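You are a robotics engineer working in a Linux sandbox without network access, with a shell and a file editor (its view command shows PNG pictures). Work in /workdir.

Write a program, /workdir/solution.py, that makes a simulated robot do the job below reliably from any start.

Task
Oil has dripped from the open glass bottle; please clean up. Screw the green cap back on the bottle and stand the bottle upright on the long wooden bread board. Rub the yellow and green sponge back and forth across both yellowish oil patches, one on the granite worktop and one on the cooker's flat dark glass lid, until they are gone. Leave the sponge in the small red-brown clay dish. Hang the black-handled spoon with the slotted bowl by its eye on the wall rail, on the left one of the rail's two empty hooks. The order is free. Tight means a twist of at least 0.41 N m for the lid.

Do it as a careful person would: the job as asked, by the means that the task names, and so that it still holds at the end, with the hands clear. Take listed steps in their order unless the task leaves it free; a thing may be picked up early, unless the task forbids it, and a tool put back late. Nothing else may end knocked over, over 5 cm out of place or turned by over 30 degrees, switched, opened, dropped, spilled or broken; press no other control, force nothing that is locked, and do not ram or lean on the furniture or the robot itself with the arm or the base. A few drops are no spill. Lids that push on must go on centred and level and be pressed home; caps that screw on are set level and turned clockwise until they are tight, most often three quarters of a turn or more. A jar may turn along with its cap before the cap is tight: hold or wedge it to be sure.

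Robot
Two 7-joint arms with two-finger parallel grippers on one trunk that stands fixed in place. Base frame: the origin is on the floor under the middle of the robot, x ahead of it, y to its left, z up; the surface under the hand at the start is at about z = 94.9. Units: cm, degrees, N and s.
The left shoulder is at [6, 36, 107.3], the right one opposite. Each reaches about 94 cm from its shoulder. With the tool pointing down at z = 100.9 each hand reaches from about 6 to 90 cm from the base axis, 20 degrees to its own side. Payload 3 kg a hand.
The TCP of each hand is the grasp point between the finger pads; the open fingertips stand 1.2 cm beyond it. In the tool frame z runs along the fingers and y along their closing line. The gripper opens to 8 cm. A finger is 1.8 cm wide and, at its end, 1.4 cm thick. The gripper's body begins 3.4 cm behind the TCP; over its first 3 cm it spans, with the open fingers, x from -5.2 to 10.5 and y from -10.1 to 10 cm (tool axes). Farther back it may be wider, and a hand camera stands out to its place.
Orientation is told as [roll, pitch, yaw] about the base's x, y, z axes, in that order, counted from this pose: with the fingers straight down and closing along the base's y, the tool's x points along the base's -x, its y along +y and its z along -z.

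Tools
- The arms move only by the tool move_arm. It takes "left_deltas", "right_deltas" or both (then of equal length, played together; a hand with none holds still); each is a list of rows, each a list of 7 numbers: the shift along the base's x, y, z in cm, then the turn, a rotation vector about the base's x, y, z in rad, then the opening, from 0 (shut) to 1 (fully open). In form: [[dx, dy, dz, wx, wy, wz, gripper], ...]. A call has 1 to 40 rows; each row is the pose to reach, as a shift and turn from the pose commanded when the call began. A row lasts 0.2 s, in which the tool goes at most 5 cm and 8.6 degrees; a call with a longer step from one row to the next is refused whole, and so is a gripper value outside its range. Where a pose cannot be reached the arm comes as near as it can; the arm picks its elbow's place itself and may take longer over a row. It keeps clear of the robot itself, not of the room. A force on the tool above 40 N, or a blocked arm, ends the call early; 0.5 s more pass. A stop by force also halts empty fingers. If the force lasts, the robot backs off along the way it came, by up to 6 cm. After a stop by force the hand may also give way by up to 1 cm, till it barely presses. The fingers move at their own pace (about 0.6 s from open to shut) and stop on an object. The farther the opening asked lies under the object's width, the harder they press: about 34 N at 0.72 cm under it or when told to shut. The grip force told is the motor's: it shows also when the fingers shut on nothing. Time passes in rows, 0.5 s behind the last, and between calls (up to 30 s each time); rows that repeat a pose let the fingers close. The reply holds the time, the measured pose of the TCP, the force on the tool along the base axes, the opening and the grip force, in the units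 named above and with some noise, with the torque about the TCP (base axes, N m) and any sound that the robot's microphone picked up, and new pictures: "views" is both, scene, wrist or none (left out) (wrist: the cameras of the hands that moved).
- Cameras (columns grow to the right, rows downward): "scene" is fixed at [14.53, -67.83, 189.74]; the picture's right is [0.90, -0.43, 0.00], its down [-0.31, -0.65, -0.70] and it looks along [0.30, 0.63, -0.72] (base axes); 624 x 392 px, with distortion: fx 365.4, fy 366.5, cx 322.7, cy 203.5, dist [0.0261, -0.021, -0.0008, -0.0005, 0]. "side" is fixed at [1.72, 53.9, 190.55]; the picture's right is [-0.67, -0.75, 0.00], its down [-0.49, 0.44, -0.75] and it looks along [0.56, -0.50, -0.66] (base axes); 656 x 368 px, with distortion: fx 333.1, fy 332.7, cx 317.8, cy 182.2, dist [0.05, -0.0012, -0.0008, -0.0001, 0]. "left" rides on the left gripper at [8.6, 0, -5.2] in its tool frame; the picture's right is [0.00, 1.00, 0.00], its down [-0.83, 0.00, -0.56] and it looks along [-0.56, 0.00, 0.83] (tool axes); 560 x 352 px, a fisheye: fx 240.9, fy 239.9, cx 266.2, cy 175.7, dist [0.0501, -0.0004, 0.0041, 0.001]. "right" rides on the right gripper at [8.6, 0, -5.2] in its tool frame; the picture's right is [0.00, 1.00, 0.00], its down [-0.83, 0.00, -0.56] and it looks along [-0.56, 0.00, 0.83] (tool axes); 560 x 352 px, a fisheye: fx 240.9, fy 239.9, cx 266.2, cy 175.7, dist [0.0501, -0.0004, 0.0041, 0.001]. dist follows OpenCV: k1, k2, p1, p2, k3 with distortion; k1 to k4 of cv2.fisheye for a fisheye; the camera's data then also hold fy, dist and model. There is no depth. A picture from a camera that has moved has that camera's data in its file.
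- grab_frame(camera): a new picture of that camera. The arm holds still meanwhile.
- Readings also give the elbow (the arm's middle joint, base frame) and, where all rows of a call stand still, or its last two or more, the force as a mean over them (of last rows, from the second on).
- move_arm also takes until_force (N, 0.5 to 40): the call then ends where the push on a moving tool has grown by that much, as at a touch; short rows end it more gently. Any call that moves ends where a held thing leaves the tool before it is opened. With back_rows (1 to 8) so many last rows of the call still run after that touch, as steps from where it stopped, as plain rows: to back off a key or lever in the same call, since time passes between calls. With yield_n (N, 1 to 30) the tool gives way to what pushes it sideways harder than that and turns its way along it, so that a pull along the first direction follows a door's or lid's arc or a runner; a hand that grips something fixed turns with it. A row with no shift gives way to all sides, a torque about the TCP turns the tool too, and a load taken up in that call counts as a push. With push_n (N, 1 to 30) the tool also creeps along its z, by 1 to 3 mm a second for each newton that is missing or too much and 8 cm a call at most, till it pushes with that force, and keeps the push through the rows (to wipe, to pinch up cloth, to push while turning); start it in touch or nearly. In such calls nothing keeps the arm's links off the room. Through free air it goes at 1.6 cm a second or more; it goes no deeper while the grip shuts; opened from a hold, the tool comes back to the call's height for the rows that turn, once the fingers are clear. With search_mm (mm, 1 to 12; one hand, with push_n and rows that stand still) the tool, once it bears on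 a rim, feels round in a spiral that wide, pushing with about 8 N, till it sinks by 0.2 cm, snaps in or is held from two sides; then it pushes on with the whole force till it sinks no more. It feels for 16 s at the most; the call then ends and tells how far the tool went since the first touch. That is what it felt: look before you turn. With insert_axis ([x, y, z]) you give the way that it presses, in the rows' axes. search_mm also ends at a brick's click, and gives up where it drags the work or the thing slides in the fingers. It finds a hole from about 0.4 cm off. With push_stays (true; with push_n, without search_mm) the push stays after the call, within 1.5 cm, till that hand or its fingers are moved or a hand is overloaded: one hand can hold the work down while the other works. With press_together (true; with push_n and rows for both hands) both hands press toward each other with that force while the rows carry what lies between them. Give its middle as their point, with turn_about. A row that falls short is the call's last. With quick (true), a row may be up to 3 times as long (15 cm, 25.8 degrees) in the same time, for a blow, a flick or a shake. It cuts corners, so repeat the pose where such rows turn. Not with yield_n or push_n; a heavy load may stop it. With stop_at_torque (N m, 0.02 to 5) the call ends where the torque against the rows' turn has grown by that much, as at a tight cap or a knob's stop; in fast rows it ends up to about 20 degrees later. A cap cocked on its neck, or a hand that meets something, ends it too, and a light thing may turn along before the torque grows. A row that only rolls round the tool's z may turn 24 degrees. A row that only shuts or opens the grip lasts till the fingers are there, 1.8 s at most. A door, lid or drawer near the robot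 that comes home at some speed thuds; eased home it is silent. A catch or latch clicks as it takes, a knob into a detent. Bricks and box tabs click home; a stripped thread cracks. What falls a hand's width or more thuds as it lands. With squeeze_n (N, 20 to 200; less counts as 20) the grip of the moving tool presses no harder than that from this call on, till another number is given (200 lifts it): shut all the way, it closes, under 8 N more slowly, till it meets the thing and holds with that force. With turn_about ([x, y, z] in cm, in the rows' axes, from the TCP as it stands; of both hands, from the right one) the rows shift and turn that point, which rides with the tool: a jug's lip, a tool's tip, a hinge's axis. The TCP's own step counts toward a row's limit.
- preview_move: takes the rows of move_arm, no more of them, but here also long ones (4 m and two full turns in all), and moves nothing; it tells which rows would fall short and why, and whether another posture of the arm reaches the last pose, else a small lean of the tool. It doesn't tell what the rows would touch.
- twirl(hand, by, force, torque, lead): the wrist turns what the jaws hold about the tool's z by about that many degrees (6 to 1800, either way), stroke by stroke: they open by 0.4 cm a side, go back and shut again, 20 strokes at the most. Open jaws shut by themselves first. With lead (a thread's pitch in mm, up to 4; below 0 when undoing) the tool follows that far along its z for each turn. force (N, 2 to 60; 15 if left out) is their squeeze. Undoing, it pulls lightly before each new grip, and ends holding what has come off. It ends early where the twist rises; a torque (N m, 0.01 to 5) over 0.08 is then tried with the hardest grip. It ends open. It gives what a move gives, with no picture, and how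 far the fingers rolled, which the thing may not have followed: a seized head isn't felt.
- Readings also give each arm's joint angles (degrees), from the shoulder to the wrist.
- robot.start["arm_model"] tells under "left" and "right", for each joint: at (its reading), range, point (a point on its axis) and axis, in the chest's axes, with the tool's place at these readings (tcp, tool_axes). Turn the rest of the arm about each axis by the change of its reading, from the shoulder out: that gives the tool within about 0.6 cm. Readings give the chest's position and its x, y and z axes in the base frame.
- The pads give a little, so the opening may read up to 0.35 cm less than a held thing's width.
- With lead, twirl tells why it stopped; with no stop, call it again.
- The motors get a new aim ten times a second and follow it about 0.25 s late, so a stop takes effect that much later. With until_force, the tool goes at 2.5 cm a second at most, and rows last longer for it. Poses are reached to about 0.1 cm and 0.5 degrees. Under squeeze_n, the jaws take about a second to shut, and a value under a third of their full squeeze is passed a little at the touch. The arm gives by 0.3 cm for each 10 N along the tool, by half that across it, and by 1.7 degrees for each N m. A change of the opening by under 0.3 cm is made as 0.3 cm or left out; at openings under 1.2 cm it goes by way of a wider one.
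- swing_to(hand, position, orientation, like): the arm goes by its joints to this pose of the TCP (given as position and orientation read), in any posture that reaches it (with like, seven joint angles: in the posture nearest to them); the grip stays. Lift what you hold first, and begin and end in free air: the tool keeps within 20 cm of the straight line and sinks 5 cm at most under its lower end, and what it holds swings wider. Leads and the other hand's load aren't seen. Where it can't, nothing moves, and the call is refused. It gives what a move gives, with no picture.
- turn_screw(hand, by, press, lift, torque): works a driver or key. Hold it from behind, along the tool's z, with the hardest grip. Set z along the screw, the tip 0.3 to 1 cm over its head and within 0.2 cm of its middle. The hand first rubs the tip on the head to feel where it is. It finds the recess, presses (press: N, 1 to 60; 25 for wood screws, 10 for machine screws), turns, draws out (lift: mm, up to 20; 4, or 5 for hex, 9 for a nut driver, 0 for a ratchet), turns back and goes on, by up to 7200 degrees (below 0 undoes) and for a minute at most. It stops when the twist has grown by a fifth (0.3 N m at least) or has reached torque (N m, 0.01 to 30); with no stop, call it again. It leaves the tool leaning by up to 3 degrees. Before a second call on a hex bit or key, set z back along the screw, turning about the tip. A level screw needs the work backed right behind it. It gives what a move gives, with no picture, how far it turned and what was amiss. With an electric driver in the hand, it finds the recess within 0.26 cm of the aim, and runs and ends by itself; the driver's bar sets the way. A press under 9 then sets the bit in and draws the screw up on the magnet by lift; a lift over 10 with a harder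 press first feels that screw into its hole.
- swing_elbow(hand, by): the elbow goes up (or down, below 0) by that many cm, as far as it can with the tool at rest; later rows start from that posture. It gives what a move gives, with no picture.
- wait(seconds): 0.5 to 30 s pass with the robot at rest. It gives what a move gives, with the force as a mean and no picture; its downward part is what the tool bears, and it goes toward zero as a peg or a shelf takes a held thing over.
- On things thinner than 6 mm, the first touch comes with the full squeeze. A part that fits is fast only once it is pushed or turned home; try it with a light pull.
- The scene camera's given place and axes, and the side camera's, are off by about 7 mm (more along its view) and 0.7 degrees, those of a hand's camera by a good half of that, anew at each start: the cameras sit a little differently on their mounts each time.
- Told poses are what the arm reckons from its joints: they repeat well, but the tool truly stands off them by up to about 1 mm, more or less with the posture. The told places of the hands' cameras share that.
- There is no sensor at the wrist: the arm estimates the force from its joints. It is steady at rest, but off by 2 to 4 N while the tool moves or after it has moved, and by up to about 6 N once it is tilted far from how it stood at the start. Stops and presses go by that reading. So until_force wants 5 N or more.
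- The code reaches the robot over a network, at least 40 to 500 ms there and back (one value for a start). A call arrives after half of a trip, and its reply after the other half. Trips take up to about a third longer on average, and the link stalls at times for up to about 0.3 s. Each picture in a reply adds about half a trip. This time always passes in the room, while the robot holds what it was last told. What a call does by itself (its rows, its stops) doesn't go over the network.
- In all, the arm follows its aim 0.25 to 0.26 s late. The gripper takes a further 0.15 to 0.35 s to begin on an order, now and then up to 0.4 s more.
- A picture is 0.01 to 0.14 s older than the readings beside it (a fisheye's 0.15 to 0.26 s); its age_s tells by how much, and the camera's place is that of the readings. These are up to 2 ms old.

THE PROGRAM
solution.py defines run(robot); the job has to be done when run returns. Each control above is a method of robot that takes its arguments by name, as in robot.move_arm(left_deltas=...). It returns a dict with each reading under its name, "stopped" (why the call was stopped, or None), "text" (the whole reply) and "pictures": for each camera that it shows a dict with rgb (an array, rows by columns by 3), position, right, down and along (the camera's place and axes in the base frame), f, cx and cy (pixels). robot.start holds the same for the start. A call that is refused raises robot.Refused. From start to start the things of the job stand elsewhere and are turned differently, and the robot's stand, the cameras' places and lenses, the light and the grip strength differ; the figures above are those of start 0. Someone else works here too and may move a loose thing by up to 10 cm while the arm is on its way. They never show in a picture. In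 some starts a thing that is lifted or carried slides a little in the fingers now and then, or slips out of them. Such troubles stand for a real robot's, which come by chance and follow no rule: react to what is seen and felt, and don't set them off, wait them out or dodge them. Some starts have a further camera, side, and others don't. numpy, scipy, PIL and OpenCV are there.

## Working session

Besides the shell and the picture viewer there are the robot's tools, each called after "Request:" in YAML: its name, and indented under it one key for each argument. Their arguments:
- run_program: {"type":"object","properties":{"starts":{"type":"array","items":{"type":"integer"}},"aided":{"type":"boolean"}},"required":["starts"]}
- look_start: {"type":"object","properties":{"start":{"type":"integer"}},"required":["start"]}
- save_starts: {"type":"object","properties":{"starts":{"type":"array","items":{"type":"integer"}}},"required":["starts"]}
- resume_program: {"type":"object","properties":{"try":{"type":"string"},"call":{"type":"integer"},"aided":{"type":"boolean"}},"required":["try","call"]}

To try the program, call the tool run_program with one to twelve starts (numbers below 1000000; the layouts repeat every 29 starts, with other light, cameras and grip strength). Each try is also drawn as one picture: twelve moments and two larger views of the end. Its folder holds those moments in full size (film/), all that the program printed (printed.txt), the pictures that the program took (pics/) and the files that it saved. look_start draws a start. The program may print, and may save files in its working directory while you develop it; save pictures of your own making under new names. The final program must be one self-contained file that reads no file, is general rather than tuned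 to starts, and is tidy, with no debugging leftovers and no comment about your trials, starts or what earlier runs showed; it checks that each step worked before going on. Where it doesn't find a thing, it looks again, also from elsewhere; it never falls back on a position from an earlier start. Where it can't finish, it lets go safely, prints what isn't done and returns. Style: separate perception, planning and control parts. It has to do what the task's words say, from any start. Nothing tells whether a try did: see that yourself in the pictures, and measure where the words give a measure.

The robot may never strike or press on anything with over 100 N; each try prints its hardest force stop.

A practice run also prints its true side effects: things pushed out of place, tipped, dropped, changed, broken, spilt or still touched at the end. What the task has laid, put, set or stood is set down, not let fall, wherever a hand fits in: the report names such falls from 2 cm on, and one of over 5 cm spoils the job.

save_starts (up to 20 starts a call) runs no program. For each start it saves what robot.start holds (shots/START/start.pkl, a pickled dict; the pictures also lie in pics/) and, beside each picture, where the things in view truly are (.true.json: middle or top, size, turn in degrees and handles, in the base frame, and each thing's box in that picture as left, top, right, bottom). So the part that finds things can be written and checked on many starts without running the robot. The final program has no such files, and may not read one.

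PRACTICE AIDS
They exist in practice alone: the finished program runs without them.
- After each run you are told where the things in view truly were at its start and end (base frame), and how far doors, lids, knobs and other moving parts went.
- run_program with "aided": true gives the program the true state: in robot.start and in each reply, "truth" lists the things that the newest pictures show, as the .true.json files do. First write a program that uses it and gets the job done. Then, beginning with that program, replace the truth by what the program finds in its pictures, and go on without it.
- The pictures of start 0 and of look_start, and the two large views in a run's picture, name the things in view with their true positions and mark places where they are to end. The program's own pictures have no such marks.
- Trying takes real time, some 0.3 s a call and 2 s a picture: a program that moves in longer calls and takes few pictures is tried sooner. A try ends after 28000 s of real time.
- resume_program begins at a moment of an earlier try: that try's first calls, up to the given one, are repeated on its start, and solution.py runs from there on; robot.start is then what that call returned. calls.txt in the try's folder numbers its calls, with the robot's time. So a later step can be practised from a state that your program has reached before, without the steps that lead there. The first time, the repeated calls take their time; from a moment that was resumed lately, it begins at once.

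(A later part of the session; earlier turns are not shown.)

```bash
cd /workdir && cat > summ.py <<'E'
import pickle,json,glob,sys,os
for s in sorted(int(x) for x in os.listdir('shots')):
    st=pickle.load(open(f'shots/{s}/start.pkl','rb'))
    T={}
    for f in glob.glob(f'shots/{s}/pics/*.true.json'):
        for t in json.load(open(f))['things']: T[t['name']]=t
    print('==',s,list(st['pictures']),st['left_position'],st['right_position'],st['chest position'],[(c,p['rgb'].shape[:2],p['f'],p.get('model')) for c,p in st['pictures'].items()], st['pictures']['scene']['position'])
    for n,t in sorted(T.items()):
        print('    ',n,{k:v for k,v in t.items() if k not in('name','box')})
E
python3 summ.py; python3 -c "import cv2,scipy,numpy;print(cv2.__version__,scipy.__version__,numpy.__version__)"
```

```text
== 0 ['scene', 'right', 'left', 'side'] [32.86, 6.91, 144.12] [41.11, -25.64, 144.16] [0.01, -0.0, 107.32] [('scene', (392, 624), 365.4, 'radial'), ('right', (352, 560), 240.9, 'fisheye'), ('left', (352, 560), 240.9, 'fisheye'), ('side', (368, 656), 333.1, 'radial')] [ 14.53 -67.83 189.74]
     long bread board {'centre': [65.9, -10.0, 95.7], 'size': [46.0, 20.0, 1.6], 'yaw': -90.0, 'tilt': 0, 'foot_top_z': [94.9, 96.5]}
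     screw-top oil bottle {'centre': [35.8, 10.4, 107.3], 'size': [6.6, 6.6, 24.8], 'yaw': -26.0, 'tilt': 0, 'foot_top_z': [94.9, 119.7]}
     slotted spoon {'centre': [66.6, 18.0, 95.7], 'size': [6.9, 1.6, 34.4], 'yaw': -90.0, 'tilt': 90, 'foot_top_z': [94.9, 96.5]}
     small clay dish {'centre': [56.4, 34.3, 96.8], 'size': [15.4, 12.4, 3.9], 'yaw': -94.0, 'tilt': 0, 'foot_top_z': [94.9, 98.8]}
     sponge {'centre': [41.3, -22.3, 96.5], 'corners': [[46.0, -24.9, 95.2], [41.9, -16.9, 95.2], [36.6, -19.7, 95.2], [40.7, -27.7, 96.6]], 'top_z': 98.1}
     tool rail hook 6 {'top': [84.8, -13.0, 137.1], 'size': [0.8, 3.6], 'yaw': -90.0}
== 1 ['scene', 'right', 'left', 'side'] [33.38, 3.84, 144.07] [26.44, -20.74, 151.22] [-0.01, -0.01, 107.3] [('scene', (392, 624), 378.5, 'radial'), ('right', (352, 560), 240.9, 'fisheye'), ('left', (352, 560), 240.9, 'fisheye'), ('side', (368, 656), 312.8, 'radial')] [  0.28 -60.36 186.29]
     long bread board {'centre': [70.0, -8.5, 95.7], 'size': [46.0, 20.0, 1.6], 'yaw': -89.0, 'tilt': 0, 'foot_top_z': [94.9, 96.5]}
     screw-top oil bottle {'centre': [45.3, -23.7, 107.3], 'size': [6.6, 6.6, 24.8], 'yaw': -69.0, 'tilt': 0, 'foot_top_z': [94.9, 119.7]}
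     slotted spoon {'centre': [66.6, 18.2, 95.7], 'size': [6.9, 1.6, 34.4], 'yaw': -90.0, 'tilt': 90, 'foot_top_z': [94.3, 97.1]}
     small clay dish {'centre': [56.8, 33.9, 96.8], 'size': [15.4, 12.4, 3.9], 'yaw': 143.0, 'tilt': 0, 'foot_top_z': [94.9, 98.8]}
     sponge {'centre': [32.2, -24.0, 96.5], 'corners': [[37.0, -21.5, 95.2], [31.8, -18.6, 95.2], [27.4, -26.4, 96.6], [32.6, -29.4, 95.2]], 'top_z': 98.1}
     tool rail hook 6 {'top': [84.8, -13.0, 137.1], 'size': [0.8, 3.6], 'yaw': -90.0}
== 2 ['scene', 'right', 'left', 'side'] [31.81, 10.73, 144.12] [36.05, -19.52, 144.12] [-0.0, 0.01, 107.3] [('scene', (392, 624), 334.5, 'radial'), ('right', (352, 560), 240.9, 'fisheye'), ('left', (352, 560), 240.9, 'fisheye'), ('side', (368, 656), 336.1, 'radial')] [ 19.76  72.74 196.21]
     long bread board {'centre': [70.0, -3.5, 95.7], 'size': [46.0, 20.0, 1.6], 'yaw': -89.0, 'tilt': 0, 'foot_top_z': [94.9, 96.5]}
     screw-top oil bottle {'centre': [46.3, 9.6, 107.3], 'size': [6.6, 6.6, 24.8], 'yaw': -1.0, 'tilt': 0, 'foot_top_z': [94.9, 119.7]}
     slotted spoon {'centre': [66.6, 23.2, 95.7], 'size': [6.9, 1.6, 34.4], 'yaw': -90.0, 'tilt': 90, 'foot_top_z': [94.3, 97.1]}
     small clay dish {'centre': [44.3, 44.9, 96.8], 'size': [15.4, 12.4, 3.9], 'yaw': 81.0, 'tilt': 0, 'foot_top_z': [94.9, 98.8]}
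     sponge {'centre': [44.3, -19.3, 96.5], 'corners': [[49.6, -18.1, 95.2], [45.2, -14.0, 96.6], [39.0, -20.5, 97.8], [43.4, -24.6, 96.6]], 'top_z': 98.1}
     tool rail hook 6 {'top': [84.8, -8.0, 137.1], 'size': [0.8, 3.6], 'yaw': -90.0}
== 3 ['scene', 'right', 'left', 'side'] [31.55, 11.51, 144.09] [31.73, -11.06, 144.08] [0.01, 0.01, 107.29] [('scene', (392, 624), 306.5, 'radial'), ('right', (352, 560), 240.9, 'fisheye'), ('left', (352, 560), 240.9, 'fisheye'), ('side', (368, 656), 368.3, 'radial')] [  4.42  66.14 202.55]
     long bread board {'centre': [65.0, -3.5, 95.7], 'size': [46.0, 20.0, 1.6], 'yaw': -89.0, 'tilt': 0, 'foot_top_z': [94.9, 96.5]}
     screw-top oil bottle {'centre': [35.6, 7.1, 107.3], 'size': [6.6, 6.6, 24.8], 'yaw': -29.0, 'tilt': 0, 'foot_top_z': [94.9, 119.7]}
     slotted spoon {'centre': [61.6, 23.2, 95.7], 'size': [6.9, 1.6, 34.4], 'yaw': -90.0, 'tilt': 90, 'foot_top_z': [94.3, 97.1]}
     small clay dish {'centre': [37.6, 48.5, 96.8], 'size': [15.4, 12.4, 3.9], 'yaw': 28.0, 'tilt': 0, 'foot_top_z': [94.9, 98.8]}
     sponge {'centre': [29.0, -21.7, 96.5], 'corners': [[33.1, -18.3, 97.8], [27.4, -16.6, 96.6], [24.9, -25.2, 95.2], [30.6, -26.9, 96.6]], 'top_z': 98.1}
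     tool rail hook 6 {'top': [79.8, -8.0, 137.1], 'size': [0.8, 3.6], 'yaw': -90.0}
== 4 ['scene', 'right', 'left', 'side'] [31.8, 10.74, 147.09] [30.0, -15.03, 146.52] [0.01, 0.0, 107.31] [('scene', (392, 624), 534.7, 'radial'), ('right', (352, 560), 240.9, 'fisheye'), ('left', (352, 560), 240.9, 'fisheye'), ('side', (368, 656), 307.1, 'radial')] [ 20.85 -74.43 233.32]
     long bread board {'centre': [70.0, -8.5, 95.7], 'size': [46.0, 20.0, 1.6], 'yaw': -89.0, 'tilt': 0, 'foot_top_z': [94.9, 96.5]}
     screw-top oil bottle {'centre': [38.6, 7.7, 107.3], 'size': [6.6, 6.6, 24.8], 'yaw': -74.0, 'tilt': 0, 'foot_top_z': [94.9, 119.7]}
     slotted spoon {'centre': [66.6, 18.2, 95.7], 'size': [6.9, 1.6, 34.4], 'yaw': -90.0, 'tilt': 90, 'foot_top_z': [94.3, 97.1]}
     small clay dish {'centre': [56.8, 32.7, 96.8], 'size': [15.4, 12.4, 3.9], 'yaw': -18.0, 'tilt': 0, 'foot_top_z': [94.9, 98.8]}
     sponge {'centre': [42.9, -26.2, 96.5], 'corners': [[47.1, -29.6, 95.2], [44.4, -21.0, 95.2], [38.7, -22.9, 95.2], [41.4, -31.4, 97.8]], 'top_z': 98.1}
     tool rail hook 6 {'top': [84.8, -13.0, 137.1], 'size': [0.8, 3.6], 'yaw': -90.0}
== 5 ['scene', 'right', 'left', 'side'] [31.89, 10.45, 144.08] [37.27, -17.22, 144.08] [-0.01, 0.0, 107.3] [('scene', (392, 624), 312.2, 'radial'), ('right', (352, 560), 240.9, 'fisheye'), ('left', (352, 560), 240.9, 'fisheye'), ('side', (368, 656), 490.9, 'radial')] [  2.7   67.62 185.73]
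     long bread board {'centre': [75.0, -8.5, 95.7], 'size': [46.0, 20.0, 1.6], 'yaw': -89.0, 'tilt': 0, 'foot_top_z': [94.9, 96.5]}
     screw-top oil bottle {'centre': [51.7, 7.6, 107.3], 'size': [6.6, 6.6, 24.8], 'yaw': -109.0, 'tilt': 0, 'foot_top_z': [94.9, 119.7]}
     slotted spoon {'centre': [71.6, 18.2, 95.7], 'size': [6.9, 1.6, 34.4], 'yaw': -90.0, 'tilt': 90, 'foot_top_z': [94.3, 97.1]}
     small clay dish {'centre': [48.3, 41.8, 96.8], 'size': [15.4, 12.4, 3.9], 'yaw': 156.0, 'tilt': 0, 'foot_top_z': [94.9, 98.8]}
     sponge {'centre': [47.3, -22.9, 96.5], 'corners': [[51.9, -25.7, 95.2], [48.2, -17.6, 96.6], [42.7, -20.1, 95.2], [46.4, -28.2, 95.2]], 'top_z': 98.1}
     tool rail hook 6 {'top': [89.8, -13.0, 137.1], 'size': [0.8, 3.6], 'yaw': -90.0}
== 6 ['scene', 'right', 'left', 'side'] [32.55, 8.44, 144.07] [40.97, -25.89, 144.1] [0.01, -0.02, 107.3] [('scene', (392, 624), 338.3, 'radial'), ('right', (352, 560), 240.9, 'fisheye'), ('left', (352, 560), 240.9, 'fisheye'), ('side', (368, 656), 380.5, 'radial')] [ 36.54  54.09 207.37]
     long bread board {'centre': [65.0, -8.5, 95.7], 'size': [46.0, 20.0, 1.6], 'yaw': -89.0, 'tilt': 0, 'foot_top_z': [94.9, 96.5]}
     screw-top oil bottle {'centre': [40.8, 3.3, 107.3], 'size': [6.6, 6.6, 24.8], 'yaw': 138.0, 'tilt': 0, 'foot_top_z': [94.9, 119.7]}
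     slotted spoon {'centre': [61.6, 18.2, 95.7], 'size': [6.9, 1.6, 34.4], 'yaw': -90.0, 'tilt': 90, 'foot_top_z': [94.3, 97.1]}
     small clay dish {'centre': [42.2, 35.7, 96.8], 'size': [15.4, 12.4, 3.9], 'yaw': 8.0, 'tilt': 0, 'foot_top_z': [94.9, 98.8]}
     sponge {'centre': [41.1, -23.0, 96.5], 'corners': [[44.4, -27.2, 96.6], [43.7, -18.3, 97.8], [37.8, -18.8, 96.6], [38.5, -27.7, 95.2]], 'top_z': 98.1}
     tool rail hook 6 {'top': [79.8, -13.0, 137.1], 'size': [0.8, 3.6], 'yaw': -90.0}
== 7 ['scene', 'right', 'left', 'side'] [38.54, 14.09, 144.09] [37.36, -17.01, 144.07] [0.0, 0.01, 107.28] [('scene', (392, 624), 316.6, 'radial'), ('right', (352, 560), 240.9, 'fisheye'), ('left', (352, 560), 240.9, 'fisheye'), ('side', (368, 656), 351.7, 'radial')] [ 17.56  61.09 194.43]
     long bread board {'centre': [70.0, -3.5, 95.7], 'size': [46.0, 20.0, 1.6], 'yaw': -89.0, 'tilt': 0, 'foot_top_z': [94.9, 96.5]}
     screw-top oil bottle {'centre': [52.6, 6.3, 107.3], 'size': [6.6, 6.6, 24.8], 'yaw': 5.0, 'tilt': 0, 'foot_top_z': [94.9, 119.7]}
     slotted spoon {'centre': [66.6, 23.2, 95.7], 'size': [6.9, 1.6, 34.4], 'yaw': -90.0, 'tilt': 90, 'foot_top_z': [94.3, 97.1]}
     small clay dish {'centre': [38.4, 28.9, 96.8], 'size': [15.4, 12.4, 3.9], 'yaw': -124.0, 'tilt': 0, 'foot_top_z': [94.9, 98.8]}
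     sponge {'centre': [42.8, -19.7, 96.5], 'corners': [[45.7, -24.2, 96.6], [45.9, -15.3, 97.8], [39.9, -15.2, 95.2], [39.7, -24.1, 95.2]], 'top_z': 98.1}
     tool rail hook 6 {'top': [84.8, -8.0, 137.1], 'size': [0.8, 3.6], 'yaw': -90.0}
== 8 ['scene', 'right', 'left', 'side'] [37.63, 16.43, 144.09] [31.05, -12.8, 146.38] [-0.01, 0.0, 107.28] [('scene', (392, 624), 343.4, 'radial'), ('right', (352, 560), 240.9, 'fisheye'), ('left', (352, 560), 240.9, 'fisheye'), ('side', (368, 656), 330.2, 'radial')] [ 11.24  73.74 187.35]
     long bread board {'centre': [65.0, -3.5, 95.7], 'size': [46.0, 20.0, 1.6], 'yaw': -89.0, 'tilt': 0, 'foot_top_z': [94.9, 96.5]}
     screw-top oil bottle {'centre': [34.8, 11.0, 107.3], 'size': [6.6, 6.6, 24.8], 'yaw': -16.0, 'tilt': 0, 'foot_top_z': [94.9, 119.7]}
     slotted spoon {'centre': [61.6, 23.2, 95.7], 'size': [6.9, 1.6, 34.4], 'yaw': -90.0, 'tilt': 90, 'foot_top_z': [94.3, 97.1]}
     small clay dish {'centre': [45.1, 40.5, 96.8], 'size': [15.4, 12.4, 3.9], 'yaw': -106.0, 'tilt': 0, 'foot_top_z': [94.9, 98.8]}
     sponge {'centre': [35.9, -19.6, 96.5], 'corners': [[41.3, -19.7, 97.8], [38.1, -14.7, 95.2], [30.5, -19.5, 95.2], [33.7, -24.5, 96.6]], 'top_z': 98.1}
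     tool rail hook 6 {'top': [79.8, -8.0, 137.1], 'size': [0.8, 3.6], 'yaw': -90.0}
== 9 ['scene', 'right', 'left', 'side'] [33.24, 4.09, 147.19] [37.14, -31.17, 144.12] [-0.01, 0.0, 107.29] [('scene', (392, 624), 365.6, 'radial'), ('right', (352, 560), 240.9, 'fisheye'), ('left', (352, 560), 240.9, 'fisheye'), ('side', (368, 656), 278.1, 'radial')] [ 25.65 -78.63 185.85]
     long bread board {'centre': [70.0, -8.5, 95.7], 'size': [46.0, 20.0, 1.6], 'yaw': -89.0, 'tilt': 0, 'foot_top_z': [94.9, 96.5]}
     screw-top oil bottle {'centre': [44.0, -22.3, 107.3], 'size': [6.6, 6.6, 24.8], 'yaw': -80.0, 'tilt': 0, 'foot_top_z': [94.9, 119.7]}
     slotted spoon {'centre': [66.6, 18.2, 95.7], 'size': [6.9, 1.6, 34.4], 'yaw': -90.0, 'tilt': 90, 'foot_top_z': [94.3, 97.1]}
     small clay dish {'centre': [43.7, 32.9, 96.8], 'size': [15.4, 12.4, 3.9], 'yaw': 139.0, 'tilt': 0, 'foot_top_z': [94.9, 98.8]}
     sponge {'centre': [53.0, -27.4, 96.5], 'corners': [[56.2, -31.8, 95.2], [55.8, -22.8, 95.2], [49.8, -23.1, 96.6], [50.2, -32.0, 97.8]], 'top_z': 98.1}
     tool rail hook 6 {'top': [84.8, -13.0, 137.1], 'size': [0.8, 3.6], 'yaw': -90.0}
== 10 ['scene', 'right', 'left', 'side'] [32.62, 7.95, 144.07] [36.53, -18.77, 144.08] [0.0, -0.01, 107.3] [('scene', (392, 624), 370.4, 'radial'), ('right', (352, 560), 240.9, 'fisheye'), ('left', (352, 560), 240.9, 'fisheye'), ('side', (368, 656), 277.8, 'radial')] [ 15.19 -77.42 186.01]
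     long bread board {'centre': [65.0, -8.5, 95.7], 'size': [46.0, 20.0, 1.6], 'yaw': -89.0, 'tilt': 0, 'foot_top_z': [94.9, 96.5]}
     screw-top oil bottle {'centre': [37.5, 3.1, 107.3], 'size': [6.6, 6.6, 24.8], 'yaw': -17.0, 'tilt': 0, 'foot_top_z': [94.9, 119.7]}
     slotted spoon {'centre': [61.6, 18.2, 95.7], 'size': [6.9, 1.6, 34.4], 'yaw': -90.0, 'tilt': 90, 'foot_top_z': [94.3, 97.1]}
     small clay dish {'centre': [36.5, 32.8, 96.8], 'size': [15.4, 12.4, 3.9], 'yaw': 45.0, 'tilt': 0, 'foot_top_z': [94.9, 98.8]}
     sponge {'centre': [33.0, -27.1, 96.5], 'corners': [[38.3, -27.8, 95.2], [35.7, -22.4, 95.2], [27.6, -26.4, 97.8], [30.3, -31.8, 95.2]], 'top_z': 98.1}
     tool rail hook 6 {'top': [79.8, -13.0, 137.1], 'size': [0.8, 3.6], 'yaw': -90.0}
== 11 ['scene', 'right', 'left', 'side'] [32.31, 9.17, 144.11] [37.9, -15.89, 144.03] [0.01, -0.0, 107.32] [('scene', (392, 624), 353.5, 'radial'), ('right', (352, 560), 240.9, 'fisheye'), ('left', (352, 560), 240.9, 'fisheye'), ('side', (368, 656), 498.4, 'radial')] [ 17.53 -76.04 175.49]
     long bread board {'centre': [70.0, -3.5, 95.7], 'size': [46.0, 20.0, 1.6], 'yaw': -89.0, 'tilt': 0, 'foot_top_z': [94.9, 96.5]}
     screw-top oil bottle {'centre': [34.7, 5.2, 107.3], 'size': [6.6, 6.6, 24.8], 'yaw': -7.0, 'tilt': 0, 'foot_top_z': [94.9, 119.7]}
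     slotted spoon {'centre': [66.6, 23.2, 95.7], 'size': [6.9, 1.6, 34.4], 'yaw': -90.0, 'tilt': 90, 'foot_top_z': [94.3, 97.1]}
     small clay dish {'centre': [47.4, 39.7, 96.8], 'size': [15.4, 12.4, 3.9], 'yaw': 90.0, 'tilt': 0, 'foot_top_z': [94.9, 98.8]}
     sponge {'centre': [45.5, -19.9, 96.5], 'corners': [[49.5, -23.6, 96.6], [47.4, -14.9, 95.2], [41.5, -16.3, 96.6], [43.6, -25.0, 97.8]], 'top_z': 98.1}
     tool rail hook 6 {'top': [84.8, -8.0, 137.1], 'size': [0.8, 3.6], 'yaw': -90.0}
== 12 ['scene', 'right', 'left', 'side'] [31.8, 10.8, 144.09] [28.99, -16.95, 148.85] [-0.01, 0.01, 107.3] [('scene', (392, 624), 384.5, 'radial'), ('right', (352, 560), 240.9, 'fisheye'), ('left', (352, 560), 240.9, 'fisheye'), ('side', (368, 656), 279.3, 'radial')] [  1.68 -61.78 191.36]
     long bread board {'centre': [70.0, -8.5, 95.7], 'size': [46.0, 20.0, 1.6], 'yaw': -89.0, 'tilt': 0, 'foot_top_z': [94.9, 96.5]}
     screw-top oil bottle {'centre': [33.7, 9.6, 107.3], 'size': [6.6, 6.6, 24.8], 'yaw': -179.0, 'tilt': 0, 'foot_top_z': [94.9, 119.7]}
     slotted spoon {'centre': [66.6, 18.2, 95.7], 'size': [6.9, 1.6, 34.4], 'yaw': -90.0, 'tilt': 90, 'foot_top_z': [94.3, 97.1]}
     small clay dish {'centre': [44.9, 37.7, 96.8], 'size': [15.4, 12.4, 3.9], 'yaw': 36.0, 'tilt': 0, 'foot_top_z': [94.9, 98.8]}
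     sponge {'centre': [48.6, -26.5, 96.5], 'corners': [[52.5, -30.3, 95.2], [50.6, -21.5, 95.2], [44.7, -22.7, 95.2], [46.6, -31.5, 97.8]], 'top_z': 98.1}
     tool rail hook 6 {'top': [84.8, -13.0, 137.1], 'size': [0.8, 3.6], 'yaw': -90.0}
== 13 ['scene', 'right', 'left', 'side'] [32.17, 9.76, 144.11] [31.57, -11.4, 147.91] [-0.02, 0.0, 107.28] [('scene', (392, 624), 375.6, 'radial'), ('right', (352, 560), 240.9, 'fisheye'), ('left', (352, 560), 240.9, 'fisheye'), ('side', (368, 656), 498.4, 'radial')] [  6.9  -67.56 185.29]
     long bread board {'centre': [66.4, -4.8, 95.7], 'size': [46.0, 20.0, 1.6], 'yaw': -89.0, 'tilt': 0, 'foot_top_z': [94.9, 96.5]}
     screw-top oil bottle {'centre': [34.4, 11.9, 107.3], 'size': [6.6, 6.6, 24.8], 'yaw': 174.0, 'tilt': 0, 'foot_top_z': [94.9, 119.7]}
     slotted spoon {'centre': [61.6, 23.0, 95.7], 'size': [6.9, 1.6, 34.4], 'yaw': -90.0, 'tilt': 90, 'foot_top_z': [94.9, 96.5]}
     small clay dish {'centre': [37.4, 37.0, 96.8], 'size': [15.4, 12.4, 3.9], 'yaw': -79.0, 'tilt': 0, 'foot_top_z': [94.9, 98.8]}
     sponge {'centre': [36.9, -19.0, 96.5], 'corners': [[41.9, -20.9, 96.6], [36.8, -13.6, 97.8], [31.9, -17.1, 95.2], [37.0, -24.4, 95.2]], 'top_z': 98.1}
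     tool rail hook 6 {'top': [79.8, -8.0, 137.1], 'size': [0.8, 3.6], 'yaw': -90.0}
== 14 ['scene', 'right', 'left', 'side'] [30.41, 14.32, 147.62] [36.33, -19.05, 144.02] [0.01, -0.0, 107.31] [('scene', (392, 624), 335.6, 'radial'), ('right', (352, 560), 240.9, 'fisheye'), ('left', (352, 560), 240.9, 'fisheye'), ('side', (368, 656), 392.4, 'radial')] [ 44.33  59.2  207.05]
< truncated lines 100-106 >
...), 334.2, 'radial'), ('right', (352, 560), 240.9, 'fisheye'), ('left', (352, 560), 240.9, 'fisheye'), ('side', (368, 656), 484.8, 'radial')] [ 10.93  68.74 190.87]
     long bread board {'centre': [65.0, -3.5, 95.7], 'size': [46.0, 20.0, 1.6], 'yaw': -89.0, 'tilt': 0, 'foot_top_z': [94.9, 96.5]}
     screw-top oil bottle {'centre': [34.1, 14.0, 107.3], 'size': [6.6, 6.6, 24.8], 'yaw': 120.0, 'tilt': 0, 'foot_top_z': [94.9, 119.7]}
     slotted spoon {'centre': [61.6, 23.2, 95.7], 'size': [6.9, 1.6, 34.4], 'yaw': -90.0, 'tilt': 90, 'foot_top_z': [94.3, 97.1]}
     small clay dish {'centre': [55.5, 41.2, 96.8], 'size': [15.4, 12.4, 3.9], 'yaw': 13.0, 'tilt': 0, 'foot_top_z': [94.9, 98.8]}
     sponge {'centre': [38.0, -21.5, 96.5], 'corners': [[43.1, -19.8, 95.2], [38.4, -16.1, 95.2], [32.9, -23.2, 96.6], [37.6, -26.9, 95.2]], 'top_z': 98.1}
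     tool rail hook 6 {'top': [79.8, -8.0, 137.1], 'size': [0.8, 3.6], 'yaw': -90.0}
== 16 ['scene', 'right', 'left', 'side'] [32.17, 9.83, 144.07] [36.39, -18.89, 144.15] [0.01, 0.0, 107.31] [('scene', (392, 624), 380.6, 'radial'), ('right', (352, 560), 240.9, 'fisheye'), ('left', (352, 560), 240.9, 'fisheye'), ('side', (368, 656), 285.7, 'radial')] [  1.1  -55.7  188.63]
     long bread board {'centre': [68.6, -6.0, 95.7], 'size': [46.0, 20.0, 1.6], 'yaw': 86.0, 'tilt': 0, 'foot_top_z': [94.9, 96.5]}
     screw-top oil bottle {'centre': [38.2, 10.1, 107.3], 'size': [6.6, 6.6, 24.8], 'yaw': -161.0, 'tilt': 0, 'foot_top_z': [94.9, 119.7]}
     slotted spoon {'centre': [66.6, 23.0, 95.7], 'size': [6.9, 1.6, 34.4], 'yaw': -90.0, 'tilt': 90, 'foot_top_z': [94.9, 96.5]}
     small clay dish {'centre': [52.2, 42.6, 96.8], 'size': [15.4, 12.4, 3.9], 'yaw': 156.0, 'tilt': 0, 'foot_top_z': [94.9, 98.8]}
     sponge {'centre': [30.8, -16.5, 96.5], 'corners': [[35.3, -13.5, 95.2], [29.7, -11.2, 95.2], [26.3, -19.5, 96.6], [31.8, -21.8, 95.2]], 'top_z': 98.1}
     tool rail hook 6 {'top': [84.8, -8.0, 137.1], 'size': [0.8, 3.6], 'yaw': -90.0}
== 17 ['scene', 'right', 'left', 'side'] [37.79, 16.03, 144.14] [31.75, -10.94, 144.07] [0.01, 0.0, 107.3] [('scene', (392, 624), 307.1, 'radial'), ('right', (352, 560), 240.9, 'fisheye'), ('left', (352, 560), 240.9, 'fisheye'), ('side', (368, 656), 498.4, 'radial')] [  7.63  77.46 185.4 ]
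     long bread board {'centre': [70.0, 1.5, 95.7], 'size': [46.0, 20.0, 1.6], 'yaw': -89.0, 'tilt': 0, 'foot_top_z': [94.9, 96.5]}
     screw-top oil bottle {'centre': [51.1, 17.5, 107.3], 'size': [6.6, 6.6, 24.8], 'yaw': -22.0, 'tilt': 0, 'foot_top_z': [94.9, 119.7]}
     slotted spoon {'centre': [66.6, 28.2, 95.7], 'size': [6.9, 1.6, 34.4], 'yaw': -90.0, 'tilt': 90, 'foot_top_z': [94.3, 97.1]}
     small clay dish {'centre': [35.3, 39.9, 96.8], 'size': [15.4, 12.4, 3.9], 'yaw': 137.0, 'tilt': 0, 'foot_top_z': [94.9, 98.8]}
     sponge {'centre': [44.2, -13.0, 96.5], 'corners': [[49.6, -13.5, 97.8], [46.7, -8.2, 95.2], [38.8, -12.6, 95.2], [41.7, -17.8, 96.6]], 'top_z': 98.1}
     tool rail hook 6 {'top': [84.8, -3.0, 137.1], 'size': [0.8, 3.6], 'yaw': -90.0}
== 18 ['scene', 'right', 'left', 'side'] [38.26, 14.77, 144.11] [29.2, -16.66, 147.68] [-0.03, 0.01, 107.29] [('scene', (392, 624), 344.9, 'radial'), ('right', (352, 560), 240.9, 'fisheye'), ('left', (352, 560), 240.9, 'fisheye'), ('side', (368, 656), 329.0, 'radial')] [ 15.79  72.11 186.17]
     long bread board {'centre': [65.0, -3.5, 95.7], 'size': [46.0, 20.0, 1.6], 'yaw': -89.0, 'tilt': 0, 'foot_top_z': [94.9, 96.5]}
     screw-top oil bottle {'centre': [48.1, 4.7, 107.3], 'size': [6.6, 6.6, 24.8], 'yaw': 111.0, 'tilt': 0, 'foot_top_z': [94.9, 119.7]}
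     slotted spoon {'centre': [61.6, 23.2, 95.7], 'size': [6.9, 1.6, 34.4], 'yaw': -90.0, 'tilt': 90, 'foot_top_z': [94.3, 97.1]}
     small clay dish {'centre': [45.1, 36.9, 96.8], 'size': [15.4, 12.4, 3.9], 'yaw': -99.0, 'tilt': 0, 'foot_top_z': [94.9, 98.8]}
     sponge {'centre': [29.3, -19.6, 96.5], 'corners': [[33.2, -23.3, 95.2], [31.3, -14.6, 96.6], [25.4, -15.9, 95.2], [27.4, -24.6, 95.2]], 'top_z': 98.1}
     tool rail hook 6 {'top': [79.8, -8.0, 137.1], 'size': [0.8, 3.6], 'yaw': -90.0}
== 19 ['scene', 'right', 'left', 'side'] [30.72, 13.74, 148.23] [32.33, -9.14, 144.08] [-0.01, 0.01, 107.29] [('scene', (392, 624), 328.8, 'radial'), ('right', (352, 560), 240.9, 'fisheye'), ('left', (352, 560), 240.9, 'fisheye'), ('side', (368, 656), 337.6, 'radial')] [  2.4   73.91 183.42]
     long bread board {'centre': [70.0, 1.5, 95.7], 'size': [46.0, 20.0, 1.6], 'yaw': -89.0, 'tilt': 0, 'foot_top_z': [94.9, 96.5]}
     screw-top oil bottle {'centre': [36.3, 16.0, 107.3], 'size': [6.6, 6.6, 24.8], 'yaw': -125.0, 'tilt': 0, 'foot_top_z': [94.9, 119.7]}
     slotted spoon {'centre': [66.6, 28.2, 95.7], 'size': [6.9, 1.6, 34.4], 'yaw': -90.0, 'tilt': 90, 'foot_top_z': [94.3, 97.1]}
     small clay dish {'centre': [51.7, 45.1, 96.8], 'size': [15.4, 12.4, 3.9], 'yaw': -153.0, 'tilt': 0, 'foot_top_z': [94.9, 98.8]}
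     sponge {'centre': [40.6, -12.0, 96.5], 'corners': [[45.0, -15.1, 95.2], [41.8, -6.7, 96.6], [36.2, -8.9, 95.2], [39.5, -17.3, 95.2]], 'top_z': 98.1}
     tool rail hook 6 {'top': [84.8, -3.0, 137.1], 'size': [0.8, 3.6], 'yaw': -90.0}
== 20 ['scene', 'right', 'left', 'side'] [32.51, 8.36, 144.1] [28.11, -18.36, 147.82] [0.01, -0.01, 107.3] [('scene', (392, 624), 396.5, 'radial'), ('right', (352, 560), 240.9, 'fisheye'), ('left', (352, 560), 240.9, 'fisheye'), ('side', (368, 656), 351.2, 'radial')] [ -5.8  -53.9  192.31]
     long bread board {'centre': [70.0, -8.5, 95.7], 'size': [46.0, 20.0, 1.6], 'yaw': -89.0, 'tilt': 0, 'foot_top_z': [94.9, 96.5]}
     screw-top oil bottle {'centre': [34.4, 6.0, 107.3], 'size': [6.6, 6.6, 24.8], 'yaw': -138.0, 'tilt': 0, 'foot_top_z': [94.9, 119.7]}
     slotted spoon {'centre': [66.6, 18.2, 95.7], 'size': [6.9, 1.6, 34.4], 'yaw': -90.0, 'tilt': 90, 'foot_top_z': [94.3, 97.1]}
     small clay dish {'centre': [49.4, 42.5, 96.8], 'size': [15.4, 12.4, 3.9], 'yaw': 142.0, 'tilt': 0, 'foot_top_z': [94.9, 98.8]}
     sponge {'centre': [33.6, -25.1, 96.5], 'corners': [[38.3, -27.7, 95.2], [34.2, -19.8, 96.6], [28.9, -22.5, 95.2], [33.0, -30.5, 95.2]], 'top_z': 98.1}
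     tool rail hook 6 {'top': [84.8, -13.0, 137.1], 'size': [0.8, 3.6], 'yaw': -90.0}
== 21 ['scene', 'right', 'left', 'side'] [37.72, 16.18, 144.09] [38.27, -14.87, 144.11] [-0.0, 0.01, 107.31] [('scene', (392, 624), 361.3, 'radial'), ('right', (352, 560), 240.9, 'fisheye'), ('left', (352, 560), 240.9, 'fisheye'), ('side', (368, 656), 498.4, 'radial')] [ 12.83 -74.13 180.51]
     long bread board {'centre': [65.0, -3.5, 95.7], 'size': [46.0, 20.0, 1.6], 'yaw': -89.0, 'tilt': 0, 'foot_top_z': [94.9, 96.5]}
     screw-top oil bottle {'centre': [47.8, 10.0, 107.3], 'size': [6.6, 6.6, 24.8], 'yaw': 53.0, 'tilt': 0, 'foot_top_z': [94.9, 119.7]}
     slotted spoon {'centre': [61.6, 23.2, 95.7], 'size': [6.9, 1.6, 34.4], 'yaw': -90.0, 'tilt': 90, 'foot_top_z': [94.3, 97.1]}
     small clay dish {'centre': [40.4, 44.7, 96.8], 'size': [15.4, 12.4, 3.9], 'yaw': 144.0, 'tilt': 0, 'foot_top_z': [94.9, 98.8]}
     sponge {'centre': [32.9, -20.3, 96.5], 'corners': [[36.9, -16.7, 95.2], [31.1, -15.2, 95.2], [28.9, -23.9, 96.6], [34.7, -25.4, 95.2]], 'top_z': 98.1}
     tool rail hook 6 {'top': [79.8, -8.0, 137.1], 'size': [0.8, 3.6], 'yaw': -90.0}
== 22 ['scene', 'right', 'left', 'side'] [37.01, 17.74, 144.11] [36.87, -18.0, 144.15] [-0.0, 0.01, 107.29] [('scene', (392, 624), 324.9, 'radial'), ('right', (352, 560), 240.9, 'fisheye'), ('left', (352, 560), 240.9, 'fisheye'), ('side', (368, 656), 347.7, 'radial')] [  9.58  62.59 192.81]
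     long bread board {'centre': [67.5, -5.2, 95.7], 'size': [46.0, 20.0, 1.6], 'yaw': -92.0, 'tilt': 0, 'foot_top_z': [94.9, 96.5]}
     screw-top oil bottle {'centre': [48.3, 6.3, 107.3], 'size': [6.6, 6.6, 24.8], 'yaw': 110.0, 'tilt': 0, 'foot_top_z': [94.9, 119.7]}
     slotted spoon {'centre': [66.6, 23.0, 95.7], 'size': [6.9, 1.6, 34.4], 'yaw': -90.0, 'tilt': 90, 'foot_top_z': [94.9, 96.5]}
     small clay dish {'centre': [51.2, 38.1, 96.8], 'size': [15.4, 12.4, 3.9], 'yaw': 57.0, 'tilt': 0, 'foot_top_z': [94.9, 98.8]}
     sponge {'centre': [42.5, -17.9, 96.5], 'corners': [[47.8, -16.8, 95.2], [43.5, -12.6, 95.2], [37.2, -18.9, 96.6], [41.5, -23.2, 95.2]], 'top_z': 98.1}
     tool rail hook 6 {'top': [84.8, -8.0, 137.1], 'size': [0.8, 3.6], 'yaw': -90.0}
== 23 ['scene', 'right', 'left', 'side'] [29.55, 16.0, 149.46] [31.7, -11.11, 144.03] [0.0, 0.02, 107.29] [('scene', (392, 624), 327.6, 'radial'), ('right', (352, 560), 240.9, 'fisheye'), ('left', (352, 560), 240.9, 'fisheye'), ('side', (368, 656), 384.6, 'radial')] [ 29.83  63.68 206.74]
     long bread board {'centre': [70.0, 1.5, 95.7], 'size': [46.0, 20.0, 1.6], 'yaw': -89.0, 'tilt': 0, 'foot_top_z': [94.9, 96.5]}
     screw-top oil bottle {'centre': [52.4, 8.5, 107.3], 'size': [6.6, 6.6, 24.8], 'yaw': -128.0, 'tilt': 0, 'foot_top_z': [94.9, 119.7]}
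     slotted spoon {'centre': [66.6, 28.2, 95.7], 'size': [6.9, 1.6, 34.4], 'yaw': -90.0, 'tilt': 90, 'foot_top_z': [94.3, 97.1]}
     small clay dish {'centre': [44.8, 46.8, 96.8], 'size': [15.4, 12.4, 3.9], 'yaw': 5.0, 'tilt': 0, 'foot_top_z': [94.9, 98.8]}
     sponge {'centre': [44.3, -14.7, 96.5], 'corners': [[49.7, -15.2, 95.2], [42.7, -9.6, 95.2], [38.9, -14.3, 95.2], [45.9, -19.8, 96.6]], 'top_z': 98.1}
     tool rail hook 6 {'top': [84.8, -3.0, 137.1], 'size': [0.8, 3.6], 'yaw': -90.0}
== 24 ['scene', 'right', 'left', 'side'] [38.54, 14.15, 144.12] [30.52, -13.96, 147.03] [0.02, -0.01, 107.29] [('scene', (392, 624), 382.2, 'radial'), ('right', (352, 560), 240.9, 'fisheye'), ('left', (352, 560), 240.9, 'fisheye'), ('side', (368, 656), 498.4, 'radial')] [ 35.81 -82.99 178.96]
     long bread board {'centre': [65.8, -10.6, 95.7], 'size': [46.0, 20.0, 1.6], 'yaw': -89.0, 'tilt': 0, 'foot_top_z': [94.9, 96.5]}
     screw-top oil bottle {'centre': [37.8, 9.2, 107.3], 'size': [6.6, 6.6, 24.8], 'yaw': -127.0, 'tilt': 0, 'foot_top_z': [94.9, 119.7]}
     slotted spoon {'centre': [66.6, 18.0, 95.7], 'size': [6.9, 1.6, 34.4], 'yaw': -90.0, 'tilt': 90, 'foot_top_z': [94.9, 96.5]}
     small clay dish {'centre': [58.0, 34.9, 96.8], 'size': [15.4, 12.4, 3.9], 'yaw': 106.0, 'tilt': 0, 'foot_top_z': [94.9, 98.8]}
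     sponge {'centre': [31.3, -26.2, 96.5], 'corners': [[36.6, -25.6, 95.2], [28.7, -21.5, 96.6], [25.9, -26.9, 97.8], [33.9, -30.9, 95.2]], 'top_z': 98.1}
     tool rail hook 6 {'top': [84.8, -13.0, 137.1], 'size': [0.8, 3.6], 'yaw': -90.0}
== 25 ['scene', 'right', 'left', 'side'] [31.95, 10.37, 144.1] [30.83, -13.38, 147.3] [0.01, -0.0, 107.29] [('scene', (392, 624), 329.3, 'radial'), ('right', (352, 560), 240.9, 'fisheye'), ('left', (352, 560), 240.9, 'fisheye'), ('side', (368, 656), 352.1, 'radial')] [ -4.27  82.72 177.33]
     long bread board {'centre': [70.0, 1.5, 95.7], 'size': [46.0, 20.0, 1.6], 'yaw': -89.0, 'tilt': 0, 'foot_top_z': [94.9, 96.5]}
     screw-top oil bottle {'centre': [36.0, -11.9, 107.3], 'size': [6.6, 6.6, 24.8], 'yaw': 94.0, 'tilt': 0, 'foot_top_z': [94.9, 119.7]}
     slotted spoon {'centre': [66.6, 28.2, 95.7], 'size': [6.9, 1.6, 34.4], 'yaw': -90.0, 'tilt': 90, 'foot_top_z': [94.3, 97.1]}
     small clay dish {'centre': [52.5, 53.1, 96.8], 'size': [15.4, 12.4, 3.9], 'yaw': 106.0, 'tilt': 0, 'foot_top_z': [94.9, 98.8]}
     sponge {'centre': [52.9, -15.1, 96.5], 'corners': [[56.6, -11.2, 95.2], [50.7, -10.2, 95.2], [49.2, -19.0, 97.8], [55.1, -20.0, 95.2]], 'top_z': 98.1}
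     tool rail hook 6 {'top': [84.8, -3.0, 137.1], 'size': [0.8, 3.6], 'yaw': -90.0}
== 26 ['scene', 'right', 'left', 'side'] [38.43, 14.42, 144.08] [29.48, -16.04, 147.48] [-0.01, -0.03, 107.31] [('scene', (392, 624), 434.7, 'radial'), ('right', (352, 560), 240.9, 'fisheye'), ('left', (352, 560), 240.9, 'fisheye'), ('side', (368, 656), 371.5, 'radial')] [ -2.76  83.61 215.91]
     long bread board {'centre': [70.0, -8.5, 95.7], 'size': [46.0, 20.0, 1.6], 'yaw': -89.0, 'tilt': 0, 'foot_top_z': [94.9, 96.5]}
     screw-top oil bottle {'centre': [32.0, 7.8, 107.3], 'size': [6.6, 6.6, 24.8], 'yaw': 101.0, 'tilt': 0, 'foot_top_z': [94.9, 119.7]}
     slotted spoon {'centre': [66.6, 18.2, 95.7], 'size': [6.9, 1.6, 34.4], 'yaw': -90.0, 'tilt': 90, 'foot_top_z': [94.3, 97.1]}
     small clay dish {'centre': [43.2, 34.1, 96.8], 'size': [15.4, 12.4, 3.9], 'yaw': -82.0, 'tilt': 0, 'foot_top_z': [94.9, 98.8]}
     sponge {'centre': [51.0, -24.1, 96.5], 'corners': [[55.3, -27.3, 96.6], [52.3, -18.9, 95.2], [46.7, -20.9, 96.6], [49.7, -29.3, 97.8]], 'top_z': 98.1}
     tool rail hook 6 {'top': [84.8, -13.0, 137.1], 'size': [0.8, 3.6], 'yaw': -90.0}
== 27 ['scene', 'right', 'left', 'side'] [31.64, 11.36, 144.08] [32.22, -9.55, 144.11] [0.0, 0.0, 107.3] [('scene', (392, 624), 347.6, 'radial'), ('right', (352, 560), 240.9, 'fisheye'), ('left', (352, 560), 240.9, 'fisheye'), ('side', (368, 656), 433.0, 'radial')] [ 28.01 -77.48 178.07]
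     long bread board {'centre': [70.0, -3.5, 95.7], 'size': [46.0, 20.0, 1.6], 'yaw': -89.0, 'tilt': 0, 'foot_top_z': [94.9, 96.5]}
     screw-top oil bottle {'centre': [40.3, 16.9, 107.3], 'size': [6.6, 6.6, 24.8], 'yaw': -64.0, 'tilt': 0, 'foot_top_z': [94.9, 119.7]}
     slotted spoon {'centre': [66.6, 23.2, 95.7], 'size': [6.9, 1.6, 34.4], 'yaw': -90.0, 'tilt': 90, 'foot_top_z': [94.3, 97.1]}
     small clay dish {'centre': [50.6, 45.8, 96.8], 'size': [15.4, 12.4, 3.9], 'yaw': 169.0, 'tilt': 0, 'foot_top_z': [94.9, 98.8]}
     sponge {'centre': [40.1, -18.4, 96.5], 'corners': [[45.5, -18.9, 95.2], [38.5, -13.3, 96.6], [34.7, -17.9, 95.2], [41.7, -23.5, 95.2]], 'top_z': 98.1}
     tool rail hook 6 {'top': [84.8, -8.0, 137.1], 'size': [0.8, 3.6], 'yaw': -90.0}
== 28 ['scene', 'right', 'left', 'side'] [32.12, 9.95, 144.09] [29.75, -15.6, 147.47] [-0.01, 0.0, 107.3] [('scene', (392, 624), 433.8, 'radial'), ('right', (352, 560), 240.9, 'fisheye'), ('left', (352, 560), 240.9, 'fisheye'), ('side', (368, 656), 344.9, 'radial')] [ -4.35  88.65 218.01]
     long bread board {'centre': [65.0, -3.5, 95.7], 'size': [46.0, 20.0, 1.6], 'yaw': -89.0, 'tilt': 0, 'foot_top_z': [94.9, 96.5]}
     screw-top oil bottle {'centre': [47.3, 5.3, 107.3], 'size': [6.6, 6.6, 24.8], 'yaw': -117.0, 'tilt': 0, 'foot_top_z': [94.9, 119.7]}
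     slotted spoon {'centre': [61.6, 23.2, 95.7], 'size': [6.9, 1.6, 34.4], 'yaw': -90.0, 'tilt': 90, 'foot_top_z': [94.3, 97.1]}
     small clay dish {'centre': [39.6, 41.6, 96.8], 'size': [15.4, 12.4, 3.9], 'yaw': -89.0, 'tilt': 0, 'foot_top_z': [94.9, 98.8]}
     sponge {'centre': [35.0, -21.1, 96.5], 'corners': [[39.4, -18.1, 95.2], [33.9, -15.8, 96.6], [30.6, -24.2, 97.8], [36.1, -26.4, 95.2]], 'top_z': 98.1}
     tool rail hook 6 {'top': [79.8, -8.0, 137.1], 'size': [0.8, 3.6], 'yaw': -90.0}
4.12.0 1.16.1 2.3.5
```

```bash
cd /workdir && mkdir -p v && cat > mont.py <<'E'
import sys,cv2,numpy as np
def mont(files,cols,scale=1,out='v/m.png'):
    ims=[cv2.imread(f) if isinstance(f,str) else f for f in files]
    ims=[cv2.resize(i,None,fx=scale,fy=scale,interpolation=cv2.INTER_CUBIC if scale>1 else cv2.INTER_AREA) for i in ims]
    h=max(i.shape[0] for i in ims);w=max(i.shape[1] for i in ims)
    rows=(len(ims)+cols-1)//cols
    M=np.zeros((rows*h,cols*w,3),np.uint8)
    for k,i in enumerate(ims):
        r,c=divmod(k,cols);M[r*h:r*h+i.shape[0],c*w:c*w+i.shape[1]]=i
        if isinstance(files[k],str): cv2.putText(M,files[k].replace('shots/','').replace('pics/','')[-28:-4],(c*w+3,r*h+12),0,.4,(0,255,255),1)
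    cv2.imwrite(out,M)
if __name__=='__main__':
    mont(sys.argv[3:],int(sys.argv[1]),float(sys.argv[2]))
E
python3 mont.py 2 1.6 shots/0/pics/000_{left,right,scene,side}.png
```

```text
(no output)
```

View /workdir/v/m.png

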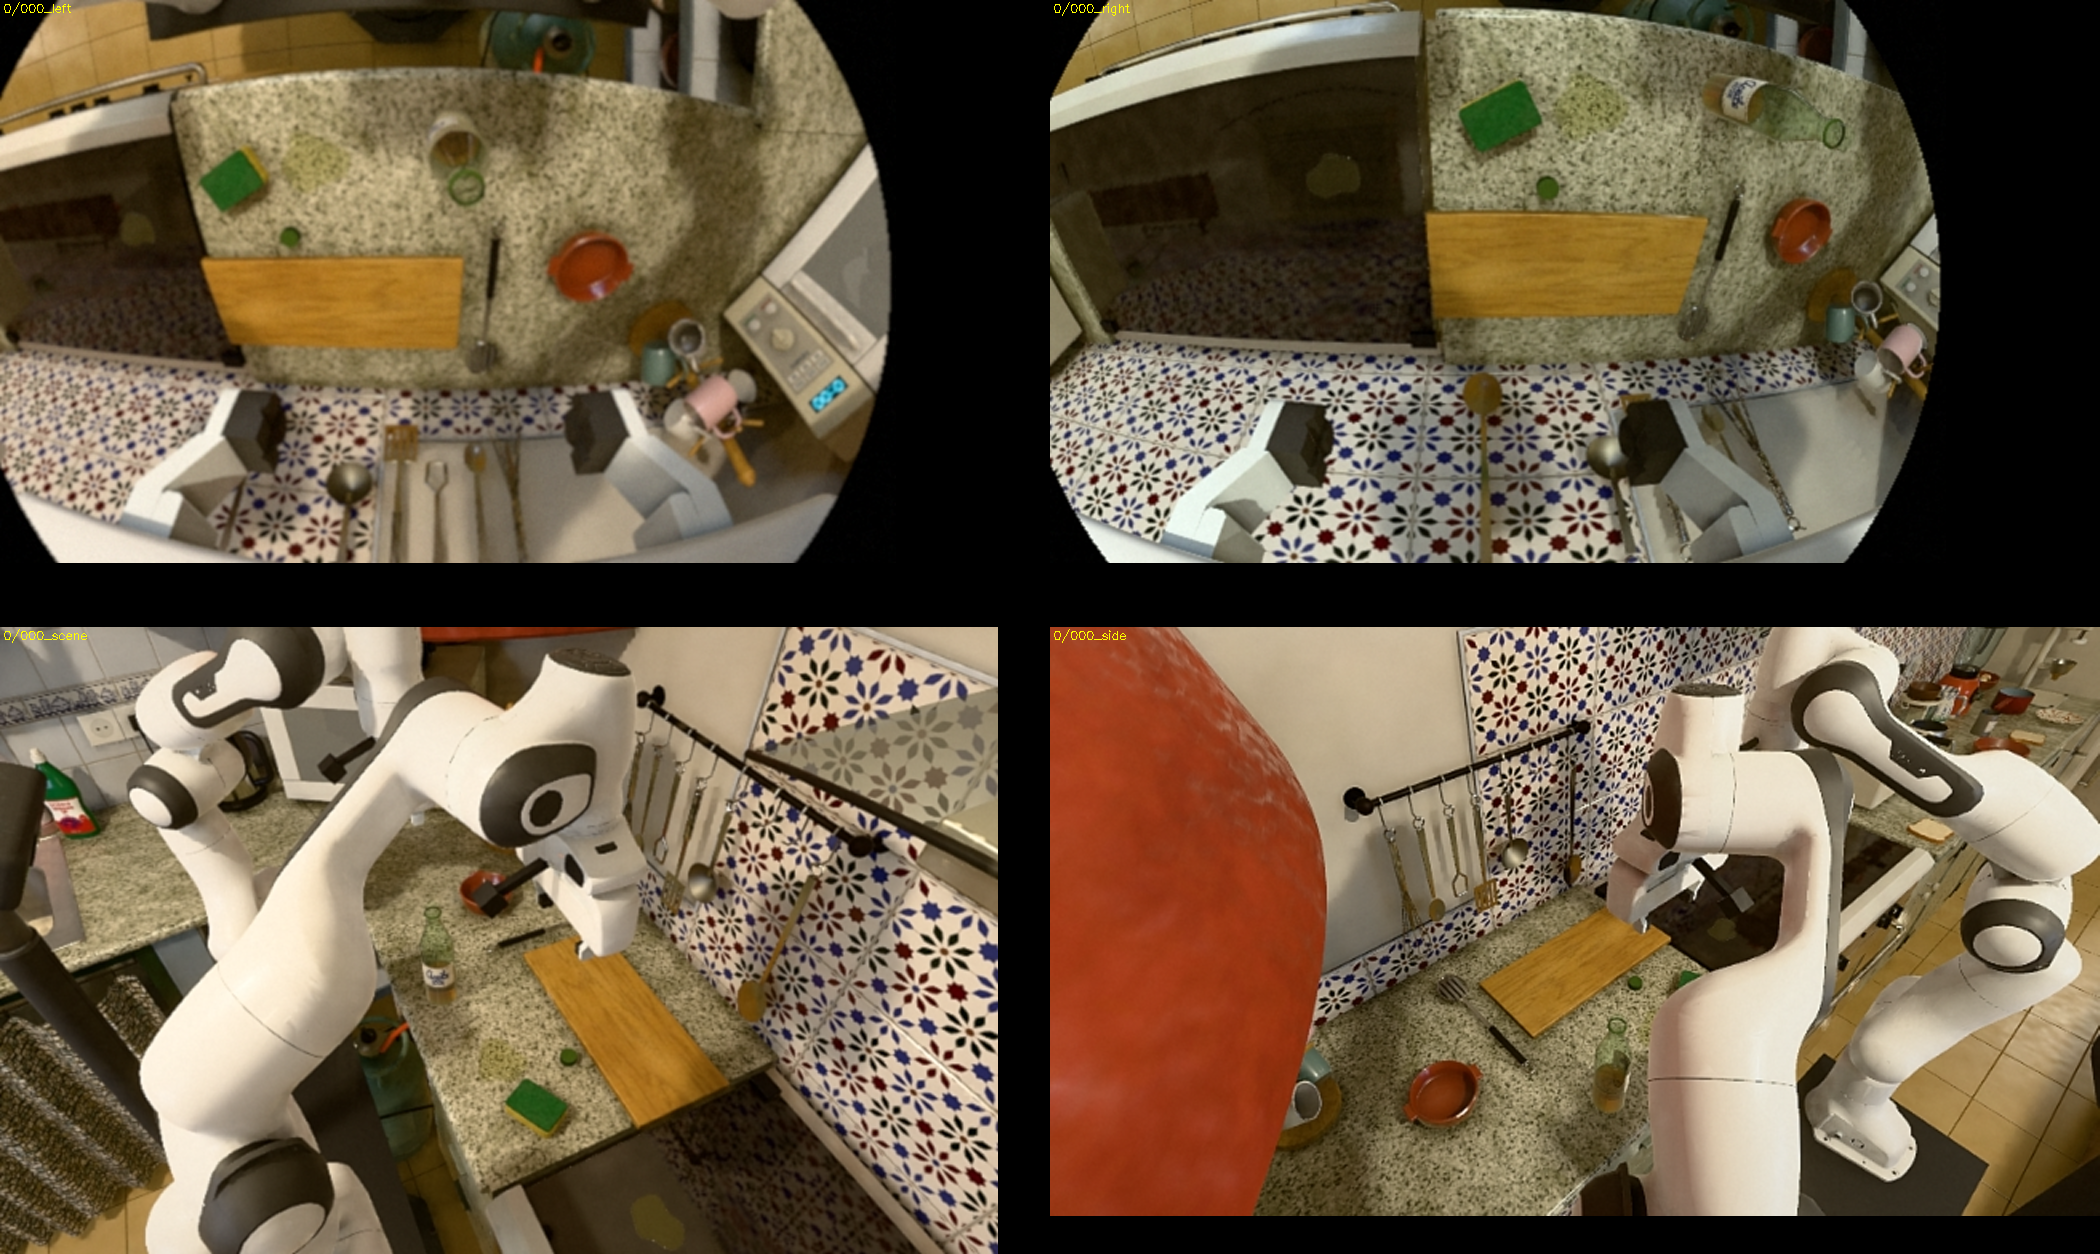

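```bash
cd /workdir && python3 mont.py 3 1.15 shots/{1,2,3,4,5,6,7,8,9,10,11,12}/pics/000_right.png
```

```text
(no output)
```

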